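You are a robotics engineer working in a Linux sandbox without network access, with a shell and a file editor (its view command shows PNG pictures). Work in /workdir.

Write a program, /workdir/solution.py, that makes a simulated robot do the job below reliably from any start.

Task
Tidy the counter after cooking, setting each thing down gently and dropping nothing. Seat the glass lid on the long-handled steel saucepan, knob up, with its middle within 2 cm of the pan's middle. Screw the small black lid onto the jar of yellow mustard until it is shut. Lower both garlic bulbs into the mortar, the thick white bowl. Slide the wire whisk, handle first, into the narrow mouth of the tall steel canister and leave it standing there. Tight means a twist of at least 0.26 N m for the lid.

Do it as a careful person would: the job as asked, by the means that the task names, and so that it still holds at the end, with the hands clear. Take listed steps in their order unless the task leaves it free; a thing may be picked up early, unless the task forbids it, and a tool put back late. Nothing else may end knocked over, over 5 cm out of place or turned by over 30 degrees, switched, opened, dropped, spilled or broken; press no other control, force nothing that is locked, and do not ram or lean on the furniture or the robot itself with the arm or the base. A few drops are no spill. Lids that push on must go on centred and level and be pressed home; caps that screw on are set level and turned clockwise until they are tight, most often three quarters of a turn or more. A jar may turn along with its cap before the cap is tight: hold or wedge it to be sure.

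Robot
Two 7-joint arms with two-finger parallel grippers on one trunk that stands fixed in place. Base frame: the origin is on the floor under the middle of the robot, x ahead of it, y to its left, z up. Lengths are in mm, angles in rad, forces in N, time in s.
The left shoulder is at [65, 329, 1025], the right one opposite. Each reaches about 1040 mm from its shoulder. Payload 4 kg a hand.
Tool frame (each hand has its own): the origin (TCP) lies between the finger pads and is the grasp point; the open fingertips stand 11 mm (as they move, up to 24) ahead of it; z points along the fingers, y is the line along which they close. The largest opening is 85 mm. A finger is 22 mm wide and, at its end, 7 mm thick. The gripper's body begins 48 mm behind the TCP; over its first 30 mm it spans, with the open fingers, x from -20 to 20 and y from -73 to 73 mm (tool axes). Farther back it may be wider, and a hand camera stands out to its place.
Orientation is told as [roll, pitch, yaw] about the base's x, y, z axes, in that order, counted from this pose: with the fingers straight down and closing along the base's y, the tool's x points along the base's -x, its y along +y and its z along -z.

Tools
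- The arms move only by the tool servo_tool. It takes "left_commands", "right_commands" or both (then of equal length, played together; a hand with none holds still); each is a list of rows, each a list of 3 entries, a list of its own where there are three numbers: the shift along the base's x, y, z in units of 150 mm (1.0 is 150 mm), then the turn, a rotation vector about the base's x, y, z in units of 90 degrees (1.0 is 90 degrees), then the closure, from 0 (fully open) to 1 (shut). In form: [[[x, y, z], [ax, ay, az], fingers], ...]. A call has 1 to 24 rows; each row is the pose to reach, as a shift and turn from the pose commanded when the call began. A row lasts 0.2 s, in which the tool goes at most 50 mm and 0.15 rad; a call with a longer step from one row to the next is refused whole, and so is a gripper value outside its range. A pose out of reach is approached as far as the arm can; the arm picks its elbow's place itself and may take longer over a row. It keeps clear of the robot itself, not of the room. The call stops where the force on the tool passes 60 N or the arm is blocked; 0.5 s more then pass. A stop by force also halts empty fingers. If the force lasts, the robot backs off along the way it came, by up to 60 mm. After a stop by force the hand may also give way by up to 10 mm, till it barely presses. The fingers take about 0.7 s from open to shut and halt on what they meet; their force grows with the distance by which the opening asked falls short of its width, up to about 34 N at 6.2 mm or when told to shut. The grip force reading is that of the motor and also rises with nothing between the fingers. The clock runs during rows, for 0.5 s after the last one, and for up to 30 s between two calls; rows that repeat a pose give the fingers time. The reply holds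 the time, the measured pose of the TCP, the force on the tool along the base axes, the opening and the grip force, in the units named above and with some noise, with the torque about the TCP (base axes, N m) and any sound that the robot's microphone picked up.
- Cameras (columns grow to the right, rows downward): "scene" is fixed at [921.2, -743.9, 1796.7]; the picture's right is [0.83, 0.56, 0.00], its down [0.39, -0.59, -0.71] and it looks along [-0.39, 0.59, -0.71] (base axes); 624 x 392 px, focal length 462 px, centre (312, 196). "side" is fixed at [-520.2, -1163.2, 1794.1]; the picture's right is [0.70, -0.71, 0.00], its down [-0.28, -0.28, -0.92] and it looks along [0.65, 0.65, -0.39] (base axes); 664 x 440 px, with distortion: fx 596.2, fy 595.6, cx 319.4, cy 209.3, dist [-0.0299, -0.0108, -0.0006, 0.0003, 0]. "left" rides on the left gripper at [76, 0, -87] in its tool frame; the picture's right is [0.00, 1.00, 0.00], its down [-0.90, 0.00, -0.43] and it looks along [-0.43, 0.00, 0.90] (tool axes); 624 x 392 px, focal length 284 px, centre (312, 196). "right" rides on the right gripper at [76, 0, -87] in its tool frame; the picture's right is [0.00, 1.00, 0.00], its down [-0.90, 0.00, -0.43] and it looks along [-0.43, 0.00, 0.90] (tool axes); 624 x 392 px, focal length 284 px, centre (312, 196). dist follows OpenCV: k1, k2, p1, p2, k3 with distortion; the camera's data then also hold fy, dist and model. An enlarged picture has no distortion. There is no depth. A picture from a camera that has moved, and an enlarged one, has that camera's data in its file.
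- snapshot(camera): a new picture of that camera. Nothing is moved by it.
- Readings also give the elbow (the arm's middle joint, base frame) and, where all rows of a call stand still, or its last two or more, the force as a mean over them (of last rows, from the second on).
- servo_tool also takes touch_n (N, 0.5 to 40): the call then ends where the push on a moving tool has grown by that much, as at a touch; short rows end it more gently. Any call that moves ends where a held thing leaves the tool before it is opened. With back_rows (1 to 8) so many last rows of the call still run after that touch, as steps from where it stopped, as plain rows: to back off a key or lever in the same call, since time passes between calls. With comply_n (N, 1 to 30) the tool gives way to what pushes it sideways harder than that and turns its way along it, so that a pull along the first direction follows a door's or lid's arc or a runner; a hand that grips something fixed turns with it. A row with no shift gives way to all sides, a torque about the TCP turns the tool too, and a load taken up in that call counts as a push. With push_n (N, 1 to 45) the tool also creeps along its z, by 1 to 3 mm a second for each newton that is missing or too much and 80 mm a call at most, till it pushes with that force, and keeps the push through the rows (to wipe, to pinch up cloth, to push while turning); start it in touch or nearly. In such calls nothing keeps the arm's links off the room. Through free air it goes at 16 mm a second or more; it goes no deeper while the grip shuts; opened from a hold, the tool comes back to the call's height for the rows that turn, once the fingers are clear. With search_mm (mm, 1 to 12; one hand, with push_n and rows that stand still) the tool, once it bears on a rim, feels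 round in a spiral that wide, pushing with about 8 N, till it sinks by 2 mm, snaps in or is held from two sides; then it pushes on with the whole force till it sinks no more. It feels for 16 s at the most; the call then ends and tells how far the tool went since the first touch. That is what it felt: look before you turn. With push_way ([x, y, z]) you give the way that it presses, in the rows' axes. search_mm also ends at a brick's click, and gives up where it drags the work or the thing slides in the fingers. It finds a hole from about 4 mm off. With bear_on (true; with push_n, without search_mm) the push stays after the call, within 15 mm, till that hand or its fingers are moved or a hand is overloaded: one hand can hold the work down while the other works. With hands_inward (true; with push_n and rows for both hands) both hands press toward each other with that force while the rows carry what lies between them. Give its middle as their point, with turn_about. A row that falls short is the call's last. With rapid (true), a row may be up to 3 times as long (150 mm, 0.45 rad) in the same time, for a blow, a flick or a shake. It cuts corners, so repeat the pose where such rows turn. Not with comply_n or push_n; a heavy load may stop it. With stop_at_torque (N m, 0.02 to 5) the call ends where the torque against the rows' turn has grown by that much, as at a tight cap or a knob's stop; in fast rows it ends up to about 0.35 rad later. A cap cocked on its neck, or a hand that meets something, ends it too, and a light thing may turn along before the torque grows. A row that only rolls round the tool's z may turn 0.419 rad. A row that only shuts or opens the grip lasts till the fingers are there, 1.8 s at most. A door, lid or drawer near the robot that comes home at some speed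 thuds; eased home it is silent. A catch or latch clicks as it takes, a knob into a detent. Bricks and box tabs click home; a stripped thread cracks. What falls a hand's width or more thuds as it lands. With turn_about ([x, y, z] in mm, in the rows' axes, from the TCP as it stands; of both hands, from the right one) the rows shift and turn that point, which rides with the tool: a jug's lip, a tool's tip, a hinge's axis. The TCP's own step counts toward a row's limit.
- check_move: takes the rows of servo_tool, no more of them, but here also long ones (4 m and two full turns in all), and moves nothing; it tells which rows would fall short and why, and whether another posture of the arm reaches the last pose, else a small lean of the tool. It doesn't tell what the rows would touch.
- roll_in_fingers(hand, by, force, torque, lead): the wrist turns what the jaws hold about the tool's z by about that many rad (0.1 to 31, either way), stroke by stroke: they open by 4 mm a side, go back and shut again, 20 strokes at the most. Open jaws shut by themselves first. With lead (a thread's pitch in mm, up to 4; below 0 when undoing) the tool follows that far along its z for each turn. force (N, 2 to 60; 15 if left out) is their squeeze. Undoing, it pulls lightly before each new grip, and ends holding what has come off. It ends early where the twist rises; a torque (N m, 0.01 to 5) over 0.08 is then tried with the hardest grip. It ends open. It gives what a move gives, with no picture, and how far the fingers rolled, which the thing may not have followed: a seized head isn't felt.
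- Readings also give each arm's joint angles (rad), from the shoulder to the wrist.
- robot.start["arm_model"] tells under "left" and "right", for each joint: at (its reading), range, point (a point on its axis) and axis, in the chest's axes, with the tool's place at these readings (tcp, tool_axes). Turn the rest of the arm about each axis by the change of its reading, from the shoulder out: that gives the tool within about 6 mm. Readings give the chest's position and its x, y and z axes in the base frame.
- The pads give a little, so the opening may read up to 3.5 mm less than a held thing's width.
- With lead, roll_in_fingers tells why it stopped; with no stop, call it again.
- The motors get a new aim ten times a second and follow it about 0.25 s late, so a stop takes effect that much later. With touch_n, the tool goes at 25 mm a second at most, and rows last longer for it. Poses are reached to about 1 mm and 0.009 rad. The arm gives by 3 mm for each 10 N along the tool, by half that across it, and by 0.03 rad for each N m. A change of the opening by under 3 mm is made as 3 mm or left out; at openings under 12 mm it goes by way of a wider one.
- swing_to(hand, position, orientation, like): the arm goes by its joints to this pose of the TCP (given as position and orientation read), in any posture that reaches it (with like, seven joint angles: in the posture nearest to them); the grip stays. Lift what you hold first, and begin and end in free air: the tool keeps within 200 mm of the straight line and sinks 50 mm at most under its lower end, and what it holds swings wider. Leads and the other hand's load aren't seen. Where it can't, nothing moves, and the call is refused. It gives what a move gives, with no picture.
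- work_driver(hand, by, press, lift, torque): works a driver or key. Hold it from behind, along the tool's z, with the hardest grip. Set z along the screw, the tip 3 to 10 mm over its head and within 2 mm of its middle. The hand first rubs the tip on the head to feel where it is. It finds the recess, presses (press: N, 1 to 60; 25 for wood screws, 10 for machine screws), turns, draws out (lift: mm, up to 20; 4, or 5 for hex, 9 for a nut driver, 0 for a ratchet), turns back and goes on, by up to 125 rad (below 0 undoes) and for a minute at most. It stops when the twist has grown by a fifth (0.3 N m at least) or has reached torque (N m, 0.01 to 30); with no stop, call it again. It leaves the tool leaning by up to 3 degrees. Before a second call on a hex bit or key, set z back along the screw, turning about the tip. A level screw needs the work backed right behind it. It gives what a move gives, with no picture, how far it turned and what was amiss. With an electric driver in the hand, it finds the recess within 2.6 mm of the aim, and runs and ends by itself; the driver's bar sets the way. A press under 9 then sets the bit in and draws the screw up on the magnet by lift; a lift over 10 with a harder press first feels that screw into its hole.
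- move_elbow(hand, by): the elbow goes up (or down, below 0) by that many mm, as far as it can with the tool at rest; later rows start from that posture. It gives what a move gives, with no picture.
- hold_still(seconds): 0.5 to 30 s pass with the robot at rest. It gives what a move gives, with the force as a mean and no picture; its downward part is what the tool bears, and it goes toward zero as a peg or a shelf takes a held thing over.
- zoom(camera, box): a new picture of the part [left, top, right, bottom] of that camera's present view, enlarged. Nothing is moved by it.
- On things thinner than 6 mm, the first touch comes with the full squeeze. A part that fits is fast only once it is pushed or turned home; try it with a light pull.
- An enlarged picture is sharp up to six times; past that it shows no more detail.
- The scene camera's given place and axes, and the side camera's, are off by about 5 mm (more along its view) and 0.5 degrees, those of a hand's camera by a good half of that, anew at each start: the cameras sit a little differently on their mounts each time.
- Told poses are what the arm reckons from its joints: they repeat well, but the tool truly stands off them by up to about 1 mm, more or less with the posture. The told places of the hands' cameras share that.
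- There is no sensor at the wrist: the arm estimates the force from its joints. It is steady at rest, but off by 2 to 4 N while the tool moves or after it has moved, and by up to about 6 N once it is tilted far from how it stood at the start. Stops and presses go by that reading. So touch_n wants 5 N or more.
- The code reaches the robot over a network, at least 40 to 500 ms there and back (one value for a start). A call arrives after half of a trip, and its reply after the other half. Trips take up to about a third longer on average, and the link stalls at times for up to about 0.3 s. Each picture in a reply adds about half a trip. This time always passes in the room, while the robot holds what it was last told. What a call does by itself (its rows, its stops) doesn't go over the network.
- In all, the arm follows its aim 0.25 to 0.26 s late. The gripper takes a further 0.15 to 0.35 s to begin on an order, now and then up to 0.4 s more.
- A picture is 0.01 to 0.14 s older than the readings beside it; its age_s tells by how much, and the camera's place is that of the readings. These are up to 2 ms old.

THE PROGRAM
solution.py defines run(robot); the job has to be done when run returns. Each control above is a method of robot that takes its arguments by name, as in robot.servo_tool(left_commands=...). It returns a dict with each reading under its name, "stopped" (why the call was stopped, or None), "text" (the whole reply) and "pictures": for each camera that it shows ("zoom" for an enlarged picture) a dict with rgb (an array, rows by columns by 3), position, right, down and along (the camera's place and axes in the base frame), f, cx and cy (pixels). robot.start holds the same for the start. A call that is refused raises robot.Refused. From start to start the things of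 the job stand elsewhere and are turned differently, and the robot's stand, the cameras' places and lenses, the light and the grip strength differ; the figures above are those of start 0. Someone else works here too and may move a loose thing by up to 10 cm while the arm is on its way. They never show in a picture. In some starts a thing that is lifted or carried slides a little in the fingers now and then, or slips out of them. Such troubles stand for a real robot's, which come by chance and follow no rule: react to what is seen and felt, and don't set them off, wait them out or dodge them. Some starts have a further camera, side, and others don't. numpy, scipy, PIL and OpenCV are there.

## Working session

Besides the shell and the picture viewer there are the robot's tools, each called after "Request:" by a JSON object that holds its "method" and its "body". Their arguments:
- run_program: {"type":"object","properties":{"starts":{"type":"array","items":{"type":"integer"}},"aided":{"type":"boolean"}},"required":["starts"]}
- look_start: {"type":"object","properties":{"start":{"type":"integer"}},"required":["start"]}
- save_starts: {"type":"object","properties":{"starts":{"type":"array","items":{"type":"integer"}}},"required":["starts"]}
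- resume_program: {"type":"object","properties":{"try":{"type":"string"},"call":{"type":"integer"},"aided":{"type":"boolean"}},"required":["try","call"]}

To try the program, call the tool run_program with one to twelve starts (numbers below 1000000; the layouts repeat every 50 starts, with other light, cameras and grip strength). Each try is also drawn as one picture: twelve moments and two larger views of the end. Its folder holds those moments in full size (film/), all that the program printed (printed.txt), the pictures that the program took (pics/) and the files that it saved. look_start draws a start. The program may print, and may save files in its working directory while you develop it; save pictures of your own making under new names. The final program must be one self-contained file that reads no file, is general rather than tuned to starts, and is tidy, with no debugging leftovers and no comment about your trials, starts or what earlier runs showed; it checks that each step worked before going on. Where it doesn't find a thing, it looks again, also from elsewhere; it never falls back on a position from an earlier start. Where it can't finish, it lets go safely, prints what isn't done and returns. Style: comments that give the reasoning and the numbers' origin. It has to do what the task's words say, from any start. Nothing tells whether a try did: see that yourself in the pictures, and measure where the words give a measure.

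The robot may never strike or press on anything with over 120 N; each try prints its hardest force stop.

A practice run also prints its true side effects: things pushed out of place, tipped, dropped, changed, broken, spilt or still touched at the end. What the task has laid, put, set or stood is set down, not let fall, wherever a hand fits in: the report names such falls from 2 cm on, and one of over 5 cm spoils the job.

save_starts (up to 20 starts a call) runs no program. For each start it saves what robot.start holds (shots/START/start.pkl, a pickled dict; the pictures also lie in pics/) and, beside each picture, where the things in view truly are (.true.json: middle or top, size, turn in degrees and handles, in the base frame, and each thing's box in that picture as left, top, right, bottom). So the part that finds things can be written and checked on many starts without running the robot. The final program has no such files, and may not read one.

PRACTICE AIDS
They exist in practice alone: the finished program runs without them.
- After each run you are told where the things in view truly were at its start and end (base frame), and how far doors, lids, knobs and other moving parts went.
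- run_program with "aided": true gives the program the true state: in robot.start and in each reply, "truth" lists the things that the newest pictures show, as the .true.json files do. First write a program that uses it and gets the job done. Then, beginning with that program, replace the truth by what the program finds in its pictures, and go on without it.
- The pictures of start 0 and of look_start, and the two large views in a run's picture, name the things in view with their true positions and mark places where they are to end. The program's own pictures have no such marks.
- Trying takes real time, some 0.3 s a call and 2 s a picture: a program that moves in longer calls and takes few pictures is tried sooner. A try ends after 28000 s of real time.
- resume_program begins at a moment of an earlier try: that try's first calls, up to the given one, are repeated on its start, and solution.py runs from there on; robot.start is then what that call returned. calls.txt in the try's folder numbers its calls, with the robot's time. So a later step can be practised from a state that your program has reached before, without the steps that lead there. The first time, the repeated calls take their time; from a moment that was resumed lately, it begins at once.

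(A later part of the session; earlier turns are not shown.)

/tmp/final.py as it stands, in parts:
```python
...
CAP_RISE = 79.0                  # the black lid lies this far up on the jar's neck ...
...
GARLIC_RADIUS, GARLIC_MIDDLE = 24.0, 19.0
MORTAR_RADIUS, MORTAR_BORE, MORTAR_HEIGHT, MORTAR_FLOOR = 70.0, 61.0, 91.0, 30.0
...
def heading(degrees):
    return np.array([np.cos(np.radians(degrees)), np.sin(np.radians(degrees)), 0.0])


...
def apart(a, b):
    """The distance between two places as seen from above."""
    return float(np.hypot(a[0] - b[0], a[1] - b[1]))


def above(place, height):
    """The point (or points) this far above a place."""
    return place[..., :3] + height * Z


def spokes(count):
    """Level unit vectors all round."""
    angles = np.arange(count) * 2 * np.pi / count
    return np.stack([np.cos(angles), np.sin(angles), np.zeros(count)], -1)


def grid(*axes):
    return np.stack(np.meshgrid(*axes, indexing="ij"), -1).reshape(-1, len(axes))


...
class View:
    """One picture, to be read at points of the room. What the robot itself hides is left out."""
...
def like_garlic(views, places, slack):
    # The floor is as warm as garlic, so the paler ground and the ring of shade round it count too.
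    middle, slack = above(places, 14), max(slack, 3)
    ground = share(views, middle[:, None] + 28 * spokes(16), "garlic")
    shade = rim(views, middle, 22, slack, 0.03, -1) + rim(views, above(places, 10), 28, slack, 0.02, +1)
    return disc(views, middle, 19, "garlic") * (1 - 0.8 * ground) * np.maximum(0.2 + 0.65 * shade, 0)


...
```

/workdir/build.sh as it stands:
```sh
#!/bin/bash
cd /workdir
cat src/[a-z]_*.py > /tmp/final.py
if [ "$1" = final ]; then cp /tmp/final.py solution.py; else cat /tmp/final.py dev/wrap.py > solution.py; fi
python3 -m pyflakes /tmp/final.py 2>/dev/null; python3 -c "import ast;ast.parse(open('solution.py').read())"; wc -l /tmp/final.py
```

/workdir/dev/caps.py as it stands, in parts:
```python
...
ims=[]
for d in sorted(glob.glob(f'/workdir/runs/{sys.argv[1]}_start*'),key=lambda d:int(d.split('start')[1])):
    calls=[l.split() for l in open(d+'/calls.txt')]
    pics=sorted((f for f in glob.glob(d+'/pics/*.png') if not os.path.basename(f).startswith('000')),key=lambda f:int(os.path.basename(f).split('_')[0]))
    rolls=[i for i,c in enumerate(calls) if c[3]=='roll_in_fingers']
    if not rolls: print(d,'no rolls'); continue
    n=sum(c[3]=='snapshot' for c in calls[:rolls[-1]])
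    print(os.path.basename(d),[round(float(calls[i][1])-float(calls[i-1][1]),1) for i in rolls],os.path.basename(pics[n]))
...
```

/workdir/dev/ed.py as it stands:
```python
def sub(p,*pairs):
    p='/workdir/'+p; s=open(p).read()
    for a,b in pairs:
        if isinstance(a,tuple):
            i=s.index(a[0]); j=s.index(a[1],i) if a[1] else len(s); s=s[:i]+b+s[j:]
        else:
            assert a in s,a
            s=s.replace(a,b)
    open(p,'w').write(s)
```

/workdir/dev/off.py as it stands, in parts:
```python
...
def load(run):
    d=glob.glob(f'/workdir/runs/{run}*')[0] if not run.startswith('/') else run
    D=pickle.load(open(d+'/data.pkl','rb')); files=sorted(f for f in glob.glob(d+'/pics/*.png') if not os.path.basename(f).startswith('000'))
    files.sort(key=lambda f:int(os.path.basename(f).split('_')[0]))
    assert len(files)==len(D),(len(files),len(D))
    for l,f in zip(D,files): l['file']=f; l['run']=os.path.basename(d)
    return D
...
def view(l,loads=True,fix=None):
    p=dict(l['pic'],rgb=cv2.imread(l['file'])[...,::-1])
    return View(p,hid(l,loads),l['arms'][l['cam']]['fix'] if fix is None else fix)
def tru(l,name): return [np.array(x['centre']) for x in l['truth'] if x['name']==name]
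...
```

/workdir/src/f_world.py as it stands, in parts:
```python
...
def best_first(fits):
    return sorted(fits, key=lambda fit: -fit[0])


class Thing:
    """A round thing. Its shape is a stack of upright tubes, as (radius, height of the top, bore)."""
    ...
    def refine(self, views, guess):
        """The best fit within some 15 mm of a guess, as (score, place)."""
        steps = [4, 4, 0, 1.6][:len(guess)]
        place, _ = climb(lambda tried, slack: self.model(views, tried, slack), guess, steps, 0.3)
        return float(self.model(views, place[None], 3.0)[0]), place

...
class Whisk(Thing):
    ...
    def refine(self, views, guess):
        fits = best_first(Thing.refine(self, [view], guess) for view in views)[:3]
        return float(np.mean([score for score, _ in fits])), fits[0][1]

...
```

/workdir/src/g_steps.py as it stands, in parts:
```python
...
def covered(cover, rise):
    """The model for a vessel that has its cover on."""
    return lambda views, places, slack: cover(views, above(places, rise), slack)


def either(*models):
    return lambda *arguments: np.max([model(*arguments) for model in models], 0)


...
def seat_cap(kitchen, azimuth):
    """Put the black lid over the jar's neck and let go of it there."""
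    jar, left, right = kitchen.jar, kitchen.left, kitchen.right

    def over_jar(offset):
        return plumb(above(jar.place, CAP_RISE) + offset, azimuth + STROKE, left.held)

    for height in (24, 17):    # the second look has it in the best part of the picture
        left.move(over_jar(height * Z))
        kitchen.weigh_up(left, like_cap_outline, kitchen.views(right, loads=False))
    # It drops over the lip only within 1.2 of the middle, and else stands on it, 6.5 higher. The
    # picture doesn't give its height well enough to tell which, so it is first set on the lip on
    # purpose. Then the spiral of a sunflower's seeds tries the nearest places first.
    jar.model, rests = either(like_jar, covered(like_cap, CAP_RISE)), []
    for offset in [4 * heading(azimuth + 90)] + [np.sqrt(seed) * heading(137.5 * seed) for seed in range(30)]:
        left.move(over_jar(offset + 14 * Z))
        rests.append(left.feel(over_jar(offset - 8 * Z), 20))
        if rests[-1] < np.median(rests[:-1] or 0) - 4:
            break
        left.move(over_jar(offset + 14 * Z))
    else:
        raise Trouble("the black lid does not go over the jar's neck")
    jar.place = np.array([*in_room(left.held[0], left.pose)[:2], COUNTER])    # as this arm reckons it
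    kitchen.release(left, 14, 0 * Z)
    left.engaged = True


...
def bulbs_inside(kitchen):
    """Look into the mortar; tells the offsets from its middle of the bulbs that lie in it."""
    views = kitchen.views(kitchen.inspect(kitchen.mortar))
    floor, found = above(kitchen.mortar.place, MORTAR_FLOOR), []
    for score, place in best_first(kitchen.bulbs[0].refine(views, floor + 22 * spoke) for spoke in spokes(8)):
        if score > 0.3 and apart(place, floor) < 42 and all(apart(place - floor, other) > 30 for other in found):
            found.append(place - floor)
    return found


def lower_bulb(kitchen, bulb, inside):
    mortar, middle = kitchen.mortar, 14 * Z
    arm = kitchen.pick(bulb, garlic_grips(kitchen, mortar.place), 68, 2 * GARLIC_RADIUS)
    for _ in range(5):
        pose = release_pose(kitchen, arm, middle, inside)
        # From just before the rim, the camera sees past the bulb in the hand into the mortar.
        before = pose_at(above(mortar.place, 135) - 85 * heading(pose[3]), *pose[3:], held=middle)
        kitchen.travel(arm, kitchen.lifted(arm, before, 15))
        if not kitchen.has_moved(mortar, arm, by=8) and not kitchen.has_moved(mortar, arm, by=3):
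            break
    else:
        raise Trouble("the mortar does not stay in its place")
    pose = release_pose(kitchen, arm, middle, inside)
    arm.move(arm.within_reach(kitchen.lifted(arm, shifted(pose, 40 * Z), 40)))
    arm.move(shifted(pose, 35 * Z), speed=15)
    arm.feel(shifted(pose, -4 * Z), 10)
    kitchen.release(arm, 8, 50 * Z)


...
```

View /tmp/m1.png

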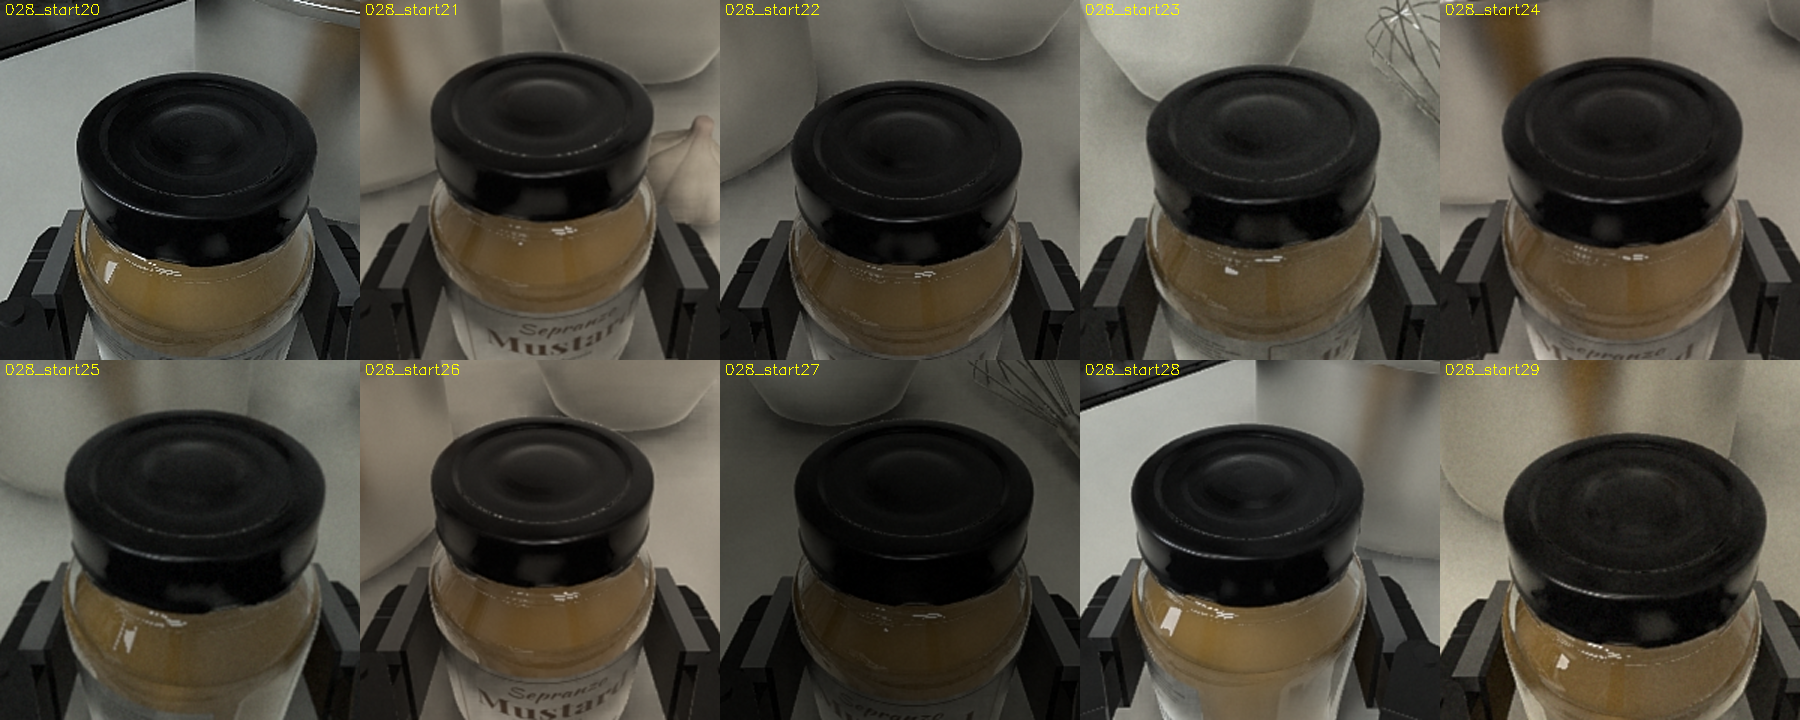

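View /workdir/runs/028_start22/film.png

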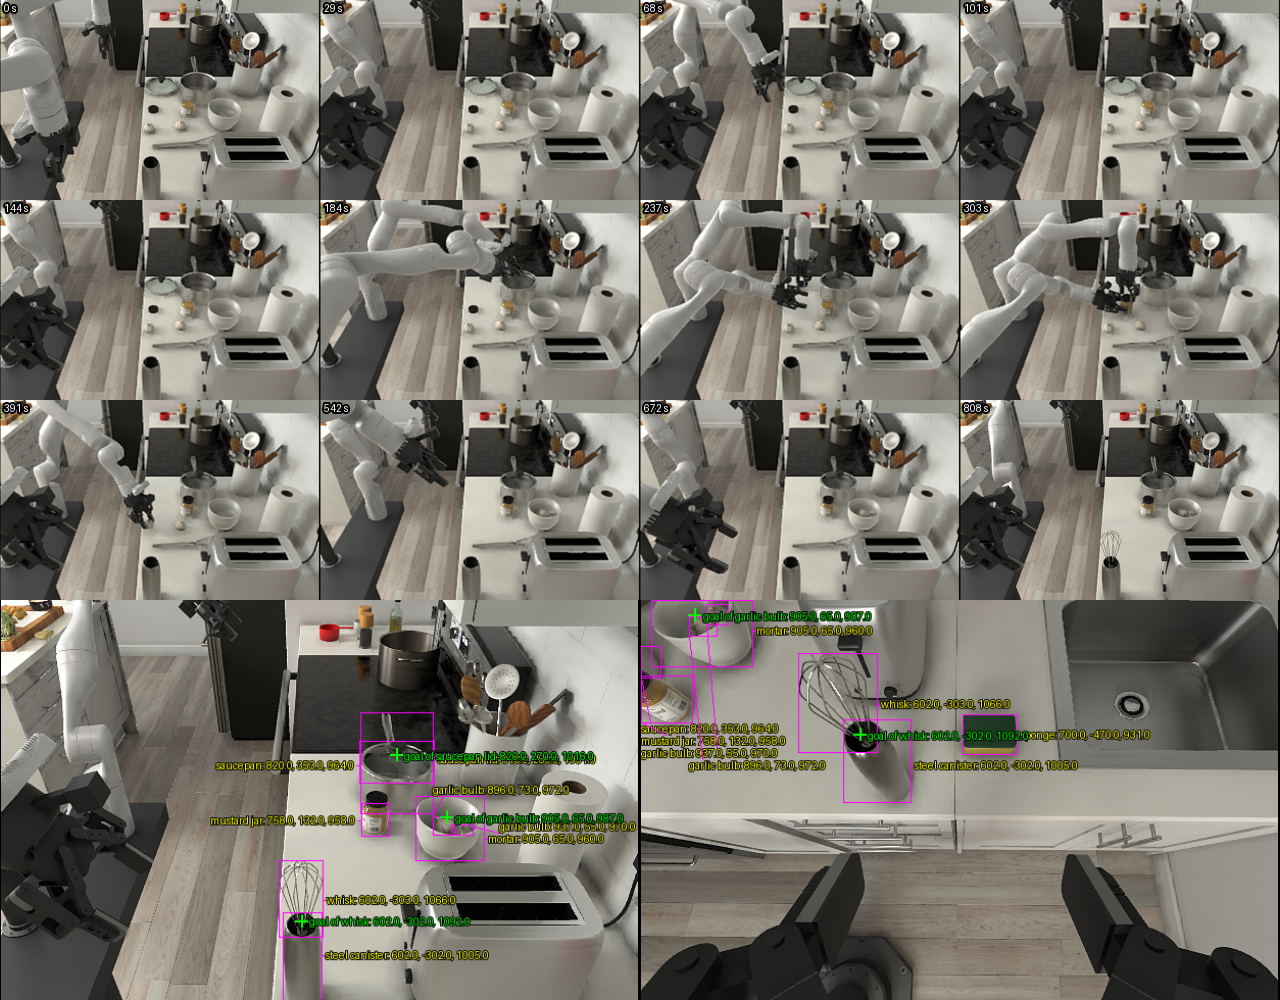

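```bash
cd /workdir && cat > dev/fsheet.py <<'E'
import cv2,numpy as np,glob,sys,os
d=glob.glob(f'/workdir/runs/{sys.argv[1]}')[0]; t0,t1=map(float,sys.argv[2:4]); sc=float(sys.argv[4]) if len(sys.argv)>4 else 0.5
calls=[l.split() for l in open(d+'/calls.txt')]; snaps=[c for c in calls if c[3]=='snapshot']
pics=sorted((f for f in glob.glob(d+'/pics/*.png') if not os.path.basename(f).startswith('000')),key=lambda f:int(os.path.basename(f).split('_')[0]))
ims=[]
for c,f in zip(snaps,pics):
    if t0<=float(c[1])<=t1:
        im=cv2.resize(cv2.imread(f),None,fx=sc,fy=sc,interpolation=cv2.INTER_AREA); cv2.putText(im,f'{c[0]} {c[1]} {os.path.basename(f)[:-4]}',(4,14),0,0.5,(0,0,255)); ims.append(im)
n=int(1900/ims[0].shape[1])
while len(ims)%n: ims.append(ims[0]*0)
cv2.imwrite('/tmp/m1.png',np.vstack([np.hstack(ims[i:i+n]) for i in range(0,len(ims),n)]))
E
python3 dev/fsheet.py 028_start22 420 720 0.5
```

```text
(no output)
```

View /tmp/m1.png

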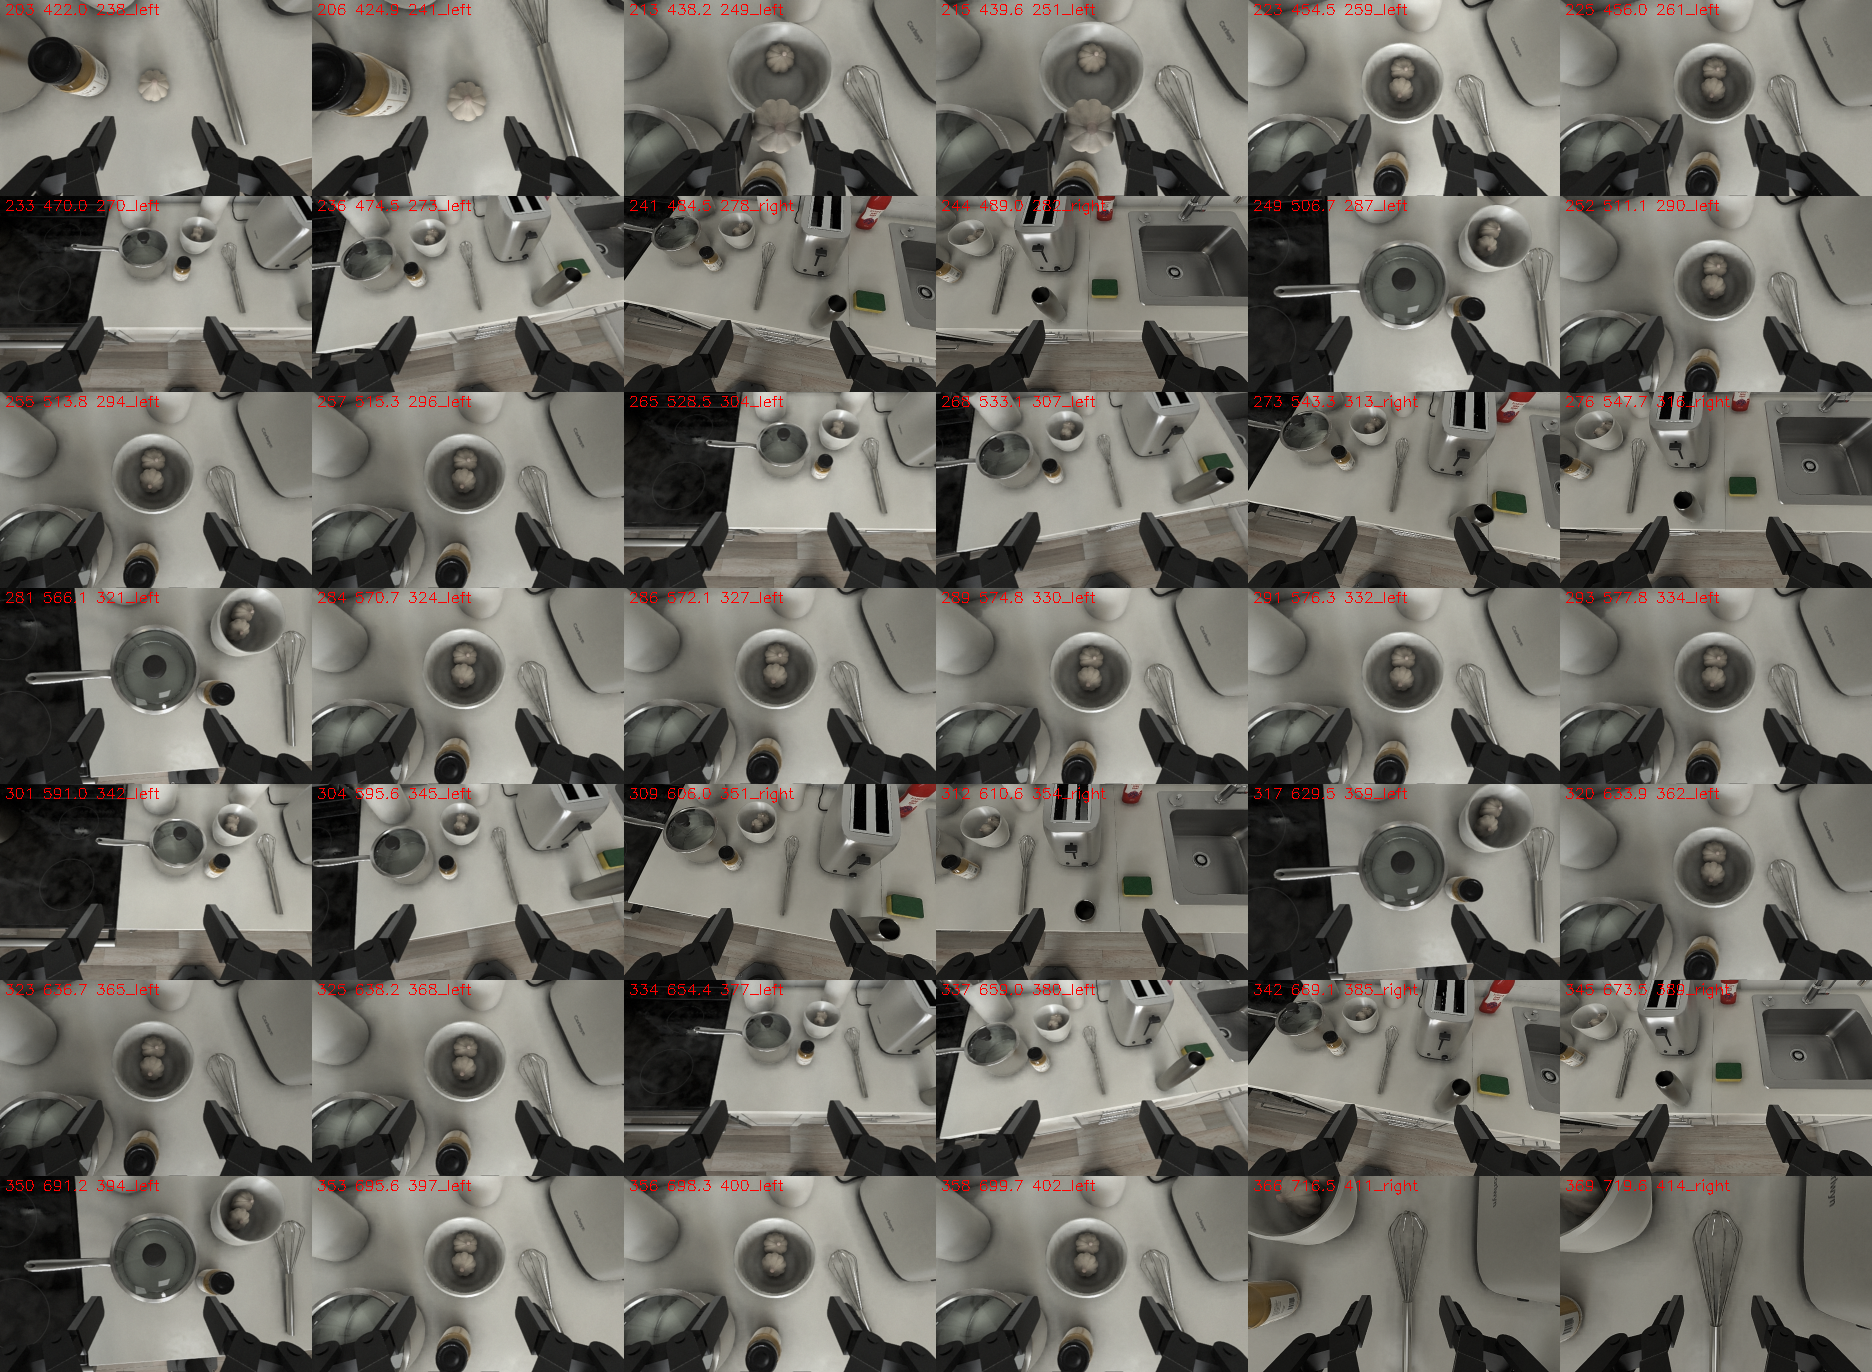

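```bash
cd /workdir && cat runs/028_start22/pics/261_left.json; cat > /tmp/bi.py <<'E'
import sys,json; sys.path.insert(0,'/workdir/dev')
from off import *
cases=[]
for d in sorted(glob.glob('/workdir/runs/02[0-7]_start*')):
    try: D=load(d)
    except Exception as e: continue
    for l in D:
        if not l['where'].endswith('bulbs_inside>views>pictures'): continue
        m=[p for k,p in l['places'].items() if k.startswith('mortar')][0]
        g=[x for x in tru(l,'garlic bulb') if apart(x,m)<55]
        cases.append((l['run'][:3]+'_'+l['run'][9:]+':'+str(l['n']),view(l),m,len(g)))
for n in (261,296,334,368,402):
    f=f'/workdir/runs/028_start22/pics/{n}_left'
    j=json.load(open(f+'.json')); j=j.get('camera',j)
    p=dict(j,rgb=cv2.imread(f+'.png')[...,::-1]); v=View(p)
    m=Thing('m',like_mortar).refine([v],np.array([905.,65,915]))[1]
    cases.append((f'028_22:{n}',v,m,2))
pickle.dump([(a,b.__dict__,c,d) for a,b,c,d in cases],open('/tmp/bi.pkl','wb'))
print(len(cases))
E
python3 /tmp/bi.py; cat > /tmp/bi2.py <<'E'
import sys; sys.path.insert(0,'/workdir/dev')
from off import *
def mk(d):
    v=View.__new__(View); v.__dict__.update(d); return v
C=[(a,mk(b),c,d) for a,b,c,d in pickle.load(open('/tmp/bi.pkl','rb'))]
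B=Thing('g',like_garlic)
if __name__=='__main__':
  R={0:[],1:[],2:[]}
  for name,v,m,n in C:
    floor,found=above(m,MORTAR_FLOOR),[]
    for score, place in best_first(B.refine([v], floor + 22 * spoke) for spoke in spokes(8)):
        if apart(place, floor) < 48 and all(apart(place - floor, o) > 30 for _,o in found): found.append((score,place - floor))
    R[n].append(([round(s,2) for s,_ in found]+[0,0,0])[:3]+[name,[round(np.linalg.norm(o)) for _,o in found]])
  print('0',sorted(R[0],key=lambda r:-r[0])[:4]); print('1 lo',sorted(R[1],key=lambda r:r[0])[:4]); print('1 hi',sorted(R[1],key=lambda r:-r[1])[:4])
  print('2',*sorted(R[2],key=lambda r:r[1])[:14],sep='\n'); print(sorted(R[2],key=lambda r:-max(r[4][:2]))[:5])
E
python3 /tmp/bi2.py
```

```text
{"position": [842.7, 85.3, 1237.0], "right": [-0.3054, -0.9522, 0.0043], "down": [-0.9396, 0.3006, -0.1637], "along": [0.1546, -0.0541, -0.9865], "f": 283.7, "cx": 312.0, "cy": 196.0, "age_s": 0.05}119
0 [[0.06, 0.0, 0.0, '026_52:133', [41, 30, 17]], [0.04, 0.0, 0.0, '024_19:121', [40, 17, 41, 41]], [0.04, 0.0, 0.0, '027_63:130', [39, 39, 17]], [0.04, 0.0, 0.0, '027_65:134', [44, 37, 17, 41]]]
1 lo [[0.82, 0.04, 0.02, '024_14:389', [32, 21, 11]], [0.85, 0.05, 0.04, '026_14:163', [32, 20, 19]], [0.88, 0.04, 0.03, '022_14:910', [29, 24, 18]], [0.99, 0.04, 0.03, '020_8:216', [35, 21, 20]]]
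1 hi [[1.15, 0.12, 0.05, '022_16:161', [31, 19, 15]], [1.1, 0.09, 0.04, '027_59:148', [28, 22, 11]], [1.05, 0.08, 0, '026_50:158', [28, 8]], [1.07, 0.08, 0, '027_61:148', [31, 22]]]
2
[0.76, 0, 0, '028_22:261', [7]]
[0.71, 0, 0, '028_22:296', [7]]
[0.76, 0, 0, '028_22:334', [8]]
[0.78, 0, 0, '028_22:368', [10]]
[0.73, 0.47, 0, '028_22:402', [8, 39]]
[0.81, 0.49, 0, '022_17:196', [3, 36]]
[1.11, 0.49, 0, '026_51:174', [37, 23]]
[0.74, 0.55, 0, '027_64:201', [11, 32]]
[0.75, 0.56, 0, '024_14:416', [7, 33]]
[0.73, 0.56, 0, '026_50:184', [12, 29]]
[0.57, 0.57, 0, '022_14:937', [9, 33]]
[0.81, 0.6, 0, '022_12:168', [9, 34]]
[0.76, 0.61, 0, '026_53:189', [12, 29]]
[0.82, 0.61, 0, '027_62:174', [9, 33]]
[[0.73, 0.47, 0, '028_22:402', [8, 39]], [0.89, 0.84, 0, '026_52:187', [38, 14]], [1.11, 0.49, 0, '026_51:174', [37, 23]], [0.75, 0.68, 0, '020_8:250', [9, 36]], [0.81, 0.49, 0, '022_17:196', [3, 36]]]
```

```bash
cd /workdir && cat > /tmp/bi3.py <<'E'
import sys; sys.path.insert(0,'/tmp')
from bi2 import *
for sep in (30,34,38):
  R={0:[],1:[],2:[]}
  for name,v,m,n in C:
    floor,found=above(m,MORTAR_FLOOR),[]
    offs=grid(*[np.arange(-42,43,1.5)]*2,[0]); offs=offs[np.linalg.norm(offs,axis=1)<42]
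    sc=like_garlic([v],floor+offs,3.0)
    for _ in range(2):
        i=np.argmax(sc); found.append((round(float(sc[i]),2),offs[i])); sc[np.linalg.norm(offs-offs[i],axis=1)<sep]=0
    R[n].append([s for s,_ in found]+[name,[round(np.linalg.norm(o)) for _,o in found],round(apart(found[0][1],found[1][1]))])
  print('SEP',sep);print('0',sorted(R[0],key=lambda r:-r[0])[:2]); print('1 lo',sorted(R[1],key=lambda r:r[0])[:2]); print('1 hi',sorted(R[1],key=lambda r:-r[1])[:3])
  print('2',*sorted(R[2],key=lambda r:r[1])[:8],sep='\n')
E
python3 /tmp/bi3.py
```

```text
SEP 30
0 [[0.06, 0.03, '026_52:133', [41, 40], 30], [0.04, 0.01, '022_19:334', [42, 41], 30]]
1 lo [[0.8, 0.09, '026_14:163', [32, 41], 30], [0.82, 0.09, '024_14:389', [32, 41], 30]]
1 hi [[1.03, 0.13, '027_68:153', [24, 36], 30], [1.02, 0.12, '022_15:142', [31, 40], 32], [1.07, 0.12, '024_10:170', [30, 34], 30]]
2
[1.08, 0.49, '026_51:174', [37, 23], 60]
[0.78, 0.51, '028_22:368', [11, 41], 42]
[0.72, 0.54, '027_64:201', [10, 32], 42]
[0.74, 0.55, '024_14:416', [8, 33], 40]
[0.7, 0.55, '026_50:184', [13, 29], 40]
[0.57, 0.57, '022_14:937', [9, 33], 43]
[0.8, 0.59, '022_12:168', [9, 34], 42]
[0.8, 0.59, '027_62:174', [8, 32], 38]
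SEP 34
0 [[0.06, 0.02, '026_52:133', [41, 42], 34], [0.04, 0.01, '022_19:334', [42, 38], 36]]
1 lo [[0.8, 0.06, '026_14:163', [32, 42], 34], [0.82, 0.06, '024_14:389', [32, 42], 34]]
1 hi [[1.01, 0.08, '022_17:170', [34, 41], 35], [1.06, 0.08, '027_67:206', [32, 42], 34], [1.02, 0.07, '022_15:142', [31, 41], 35]]
2
[1.08, 0.49, '026_51:174', [37, 23], 60]
[0.78, 0.51, '028_22:368', [11, 41], 42]
[0.72, 0.54, '027_64:201', [10, 32], 42]
[0.74, 0.55, '024_14:416', [8, 33], 40]
[0.7, 0.55, '026_50:184', [13, 29], 40]
[0.57, 0.57, '022_14:937', [9, 33], 43]
[0.8, 0.59, '022_12:168', [9, 34], 42]
[0.8, 0.59, '027_62:174', [8, 32], 38]
SEP 38
0 [[0.06, 0.02, '026_52:133', [41, 40], 44], [0.04, 0.01, '022_19:334', [42, 38], 39]]
1 lo [[0.8, 0.04, '026_14:163', [32, 38], 39], [0.82, 0.03, '024_14:389', [32, 40], 39]]
1 hi [[1.1, 0.07, '027_65:160', [34, 41], 39], [0.98, 0.05, '020_8:216', [35, 41], 38], [1.0, 0.05, '022_11:218', [30, 39], 38]]
2
[1.08, 0.49, '026_51:174', [37, 23], 60]
[0.78, 0.51, '028_22:368', [11, 41], 42]
[0.72, 0.54, '027_64:201', [10, 32], 42]
[0.74, 0.55, '024_14:416', [8, 33], 40]
[0.7, 0.55, '026_50:184', [13, 29], 40]
[0.57, 0.57, '022_14:937', [9, 33], 43]
[0.74, 0.58, '026_54:218', [8, 30], 38]
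[0.8, 0.59, '022_12:168', [9, 34], 42]
```

```bash
cd /workdir && cat > /tmp/e.py <<'E'
import sys; sys.path.insert(0,'/workdir/dev')
from ed import sub
sub('src/g_steps.py',
(('''    floor, found = above(kitchen.mortar.place, MORTAR_FLOOR), []
''','''def lower_bulb('''),
'''    # A bulb that lies up the sloping side seems to be as much as 45 off the middle.
    offsets = grid(*[np.arange(-45, 46, 1.5)] * 2, [0])
    offsets, found = offsets[np.linalg.norm(offsets, axis=1) < 45], []
    scores = like_garlic(views, above(kitchen.mortar.place, MORTAR_FLOOR) + offsets, 3.0)
    while scores.max() > 0.25:    # a half-hidden bulb scores 0.5, the bare bowl under 0.1
        found.append(offsets[np.argmax(scores)])
        scores[np.linalg.norm(offsets - found[-1], axis=1) < 1.4 * GARLIC_RADIUS] = 0
    return found


'''),
('''    # purpose. Then the spiral of a sunflower's seeds tries the nearest places first.
    jar.model, rests = either(like_jar, covered(like_cap, CAP_RISE)), []
    for offset in [4 * heading(azimuth + 90)] + [np.sqrt(seed) * heading(137.5 * seed) for seed in range(30)]:
''','''    # purpose. Then the spiral of a sunflower's seeds tries the nearest places first, packed so
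    # that no place within 5 is over 1.2 from a seed.
    jar.model, rests = either(like_jar, covered(like_cap, CAP_RISE)), []
    spiral = [0.85 * np.sqrt(seed) * heading(137.5 * seed) for seed in range(36)]
    for offset in [4 * heading(azimuth + 90)] + spiral:
'''))
E
python3 /tmp/e.py && ./build.sh final && cat > /tmp/bi4.py <<'E'
import sys; sys.path.insert(0,'/tmp')
from bi2 import *
import types
bad=0
for name,v,m,n in C:
    K=types.SimpleNamespace(views=lambda a:[v],inspect=lambda t:None,mortar=types.SimpleNamespace(place=m))
    f=bulbs_inside(K)
    if len(f)!=n: print(name,n,f); bad+=1
print('miscounts',bad,'of',len(C))
for c,N in ((1,30),(0.85,36),(0.8,40)):
    S=np.array([c*np.sqrt(s)*heading(137.5*s) for s in range(N)])
    G=grid(*[np.arange(-5,5,0.05)]*2,[0]); d=np.linalg.norm(G[:,None]-S,axis=2).min(1); r=np.linalg.norm(G,axis=1)
    print(c,[round(d[r<R].max(),2) for R in (2,3,4,4.5,5)])
E
python3 /tmp/bi4.py
```

```text
1541 /tmp/final.py
miscounts 0 of 119
1 [np.float64(1.35), np.float64(1.35), np.float64(1.35), np.float64(1.35), np.float64(1.46)]
0.85 [np.float64(1.15), np.float64(1.15), np.float64(1.15), np.float64(1.2), np.float64(1.48)]
0.8 [np.float64(1.08), np.float64(1.08), np.float64(1.08), np.float64(1.09), np.float64(1.47)]
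```

```bash
cd /workdir && sed -i 's/that no place within 5 is over 1.2 from a seed/that no place within 4.5 is over 1.2 from a seed/' src/g_steps.py && ./build.sh final && cp solution.py old/final_b.py && grep -n "within 4.5" solution.py
```

```text
1541 /tmp/final.py
1303:    # that no place within 4.5 is over 1.2 from a seed.
```

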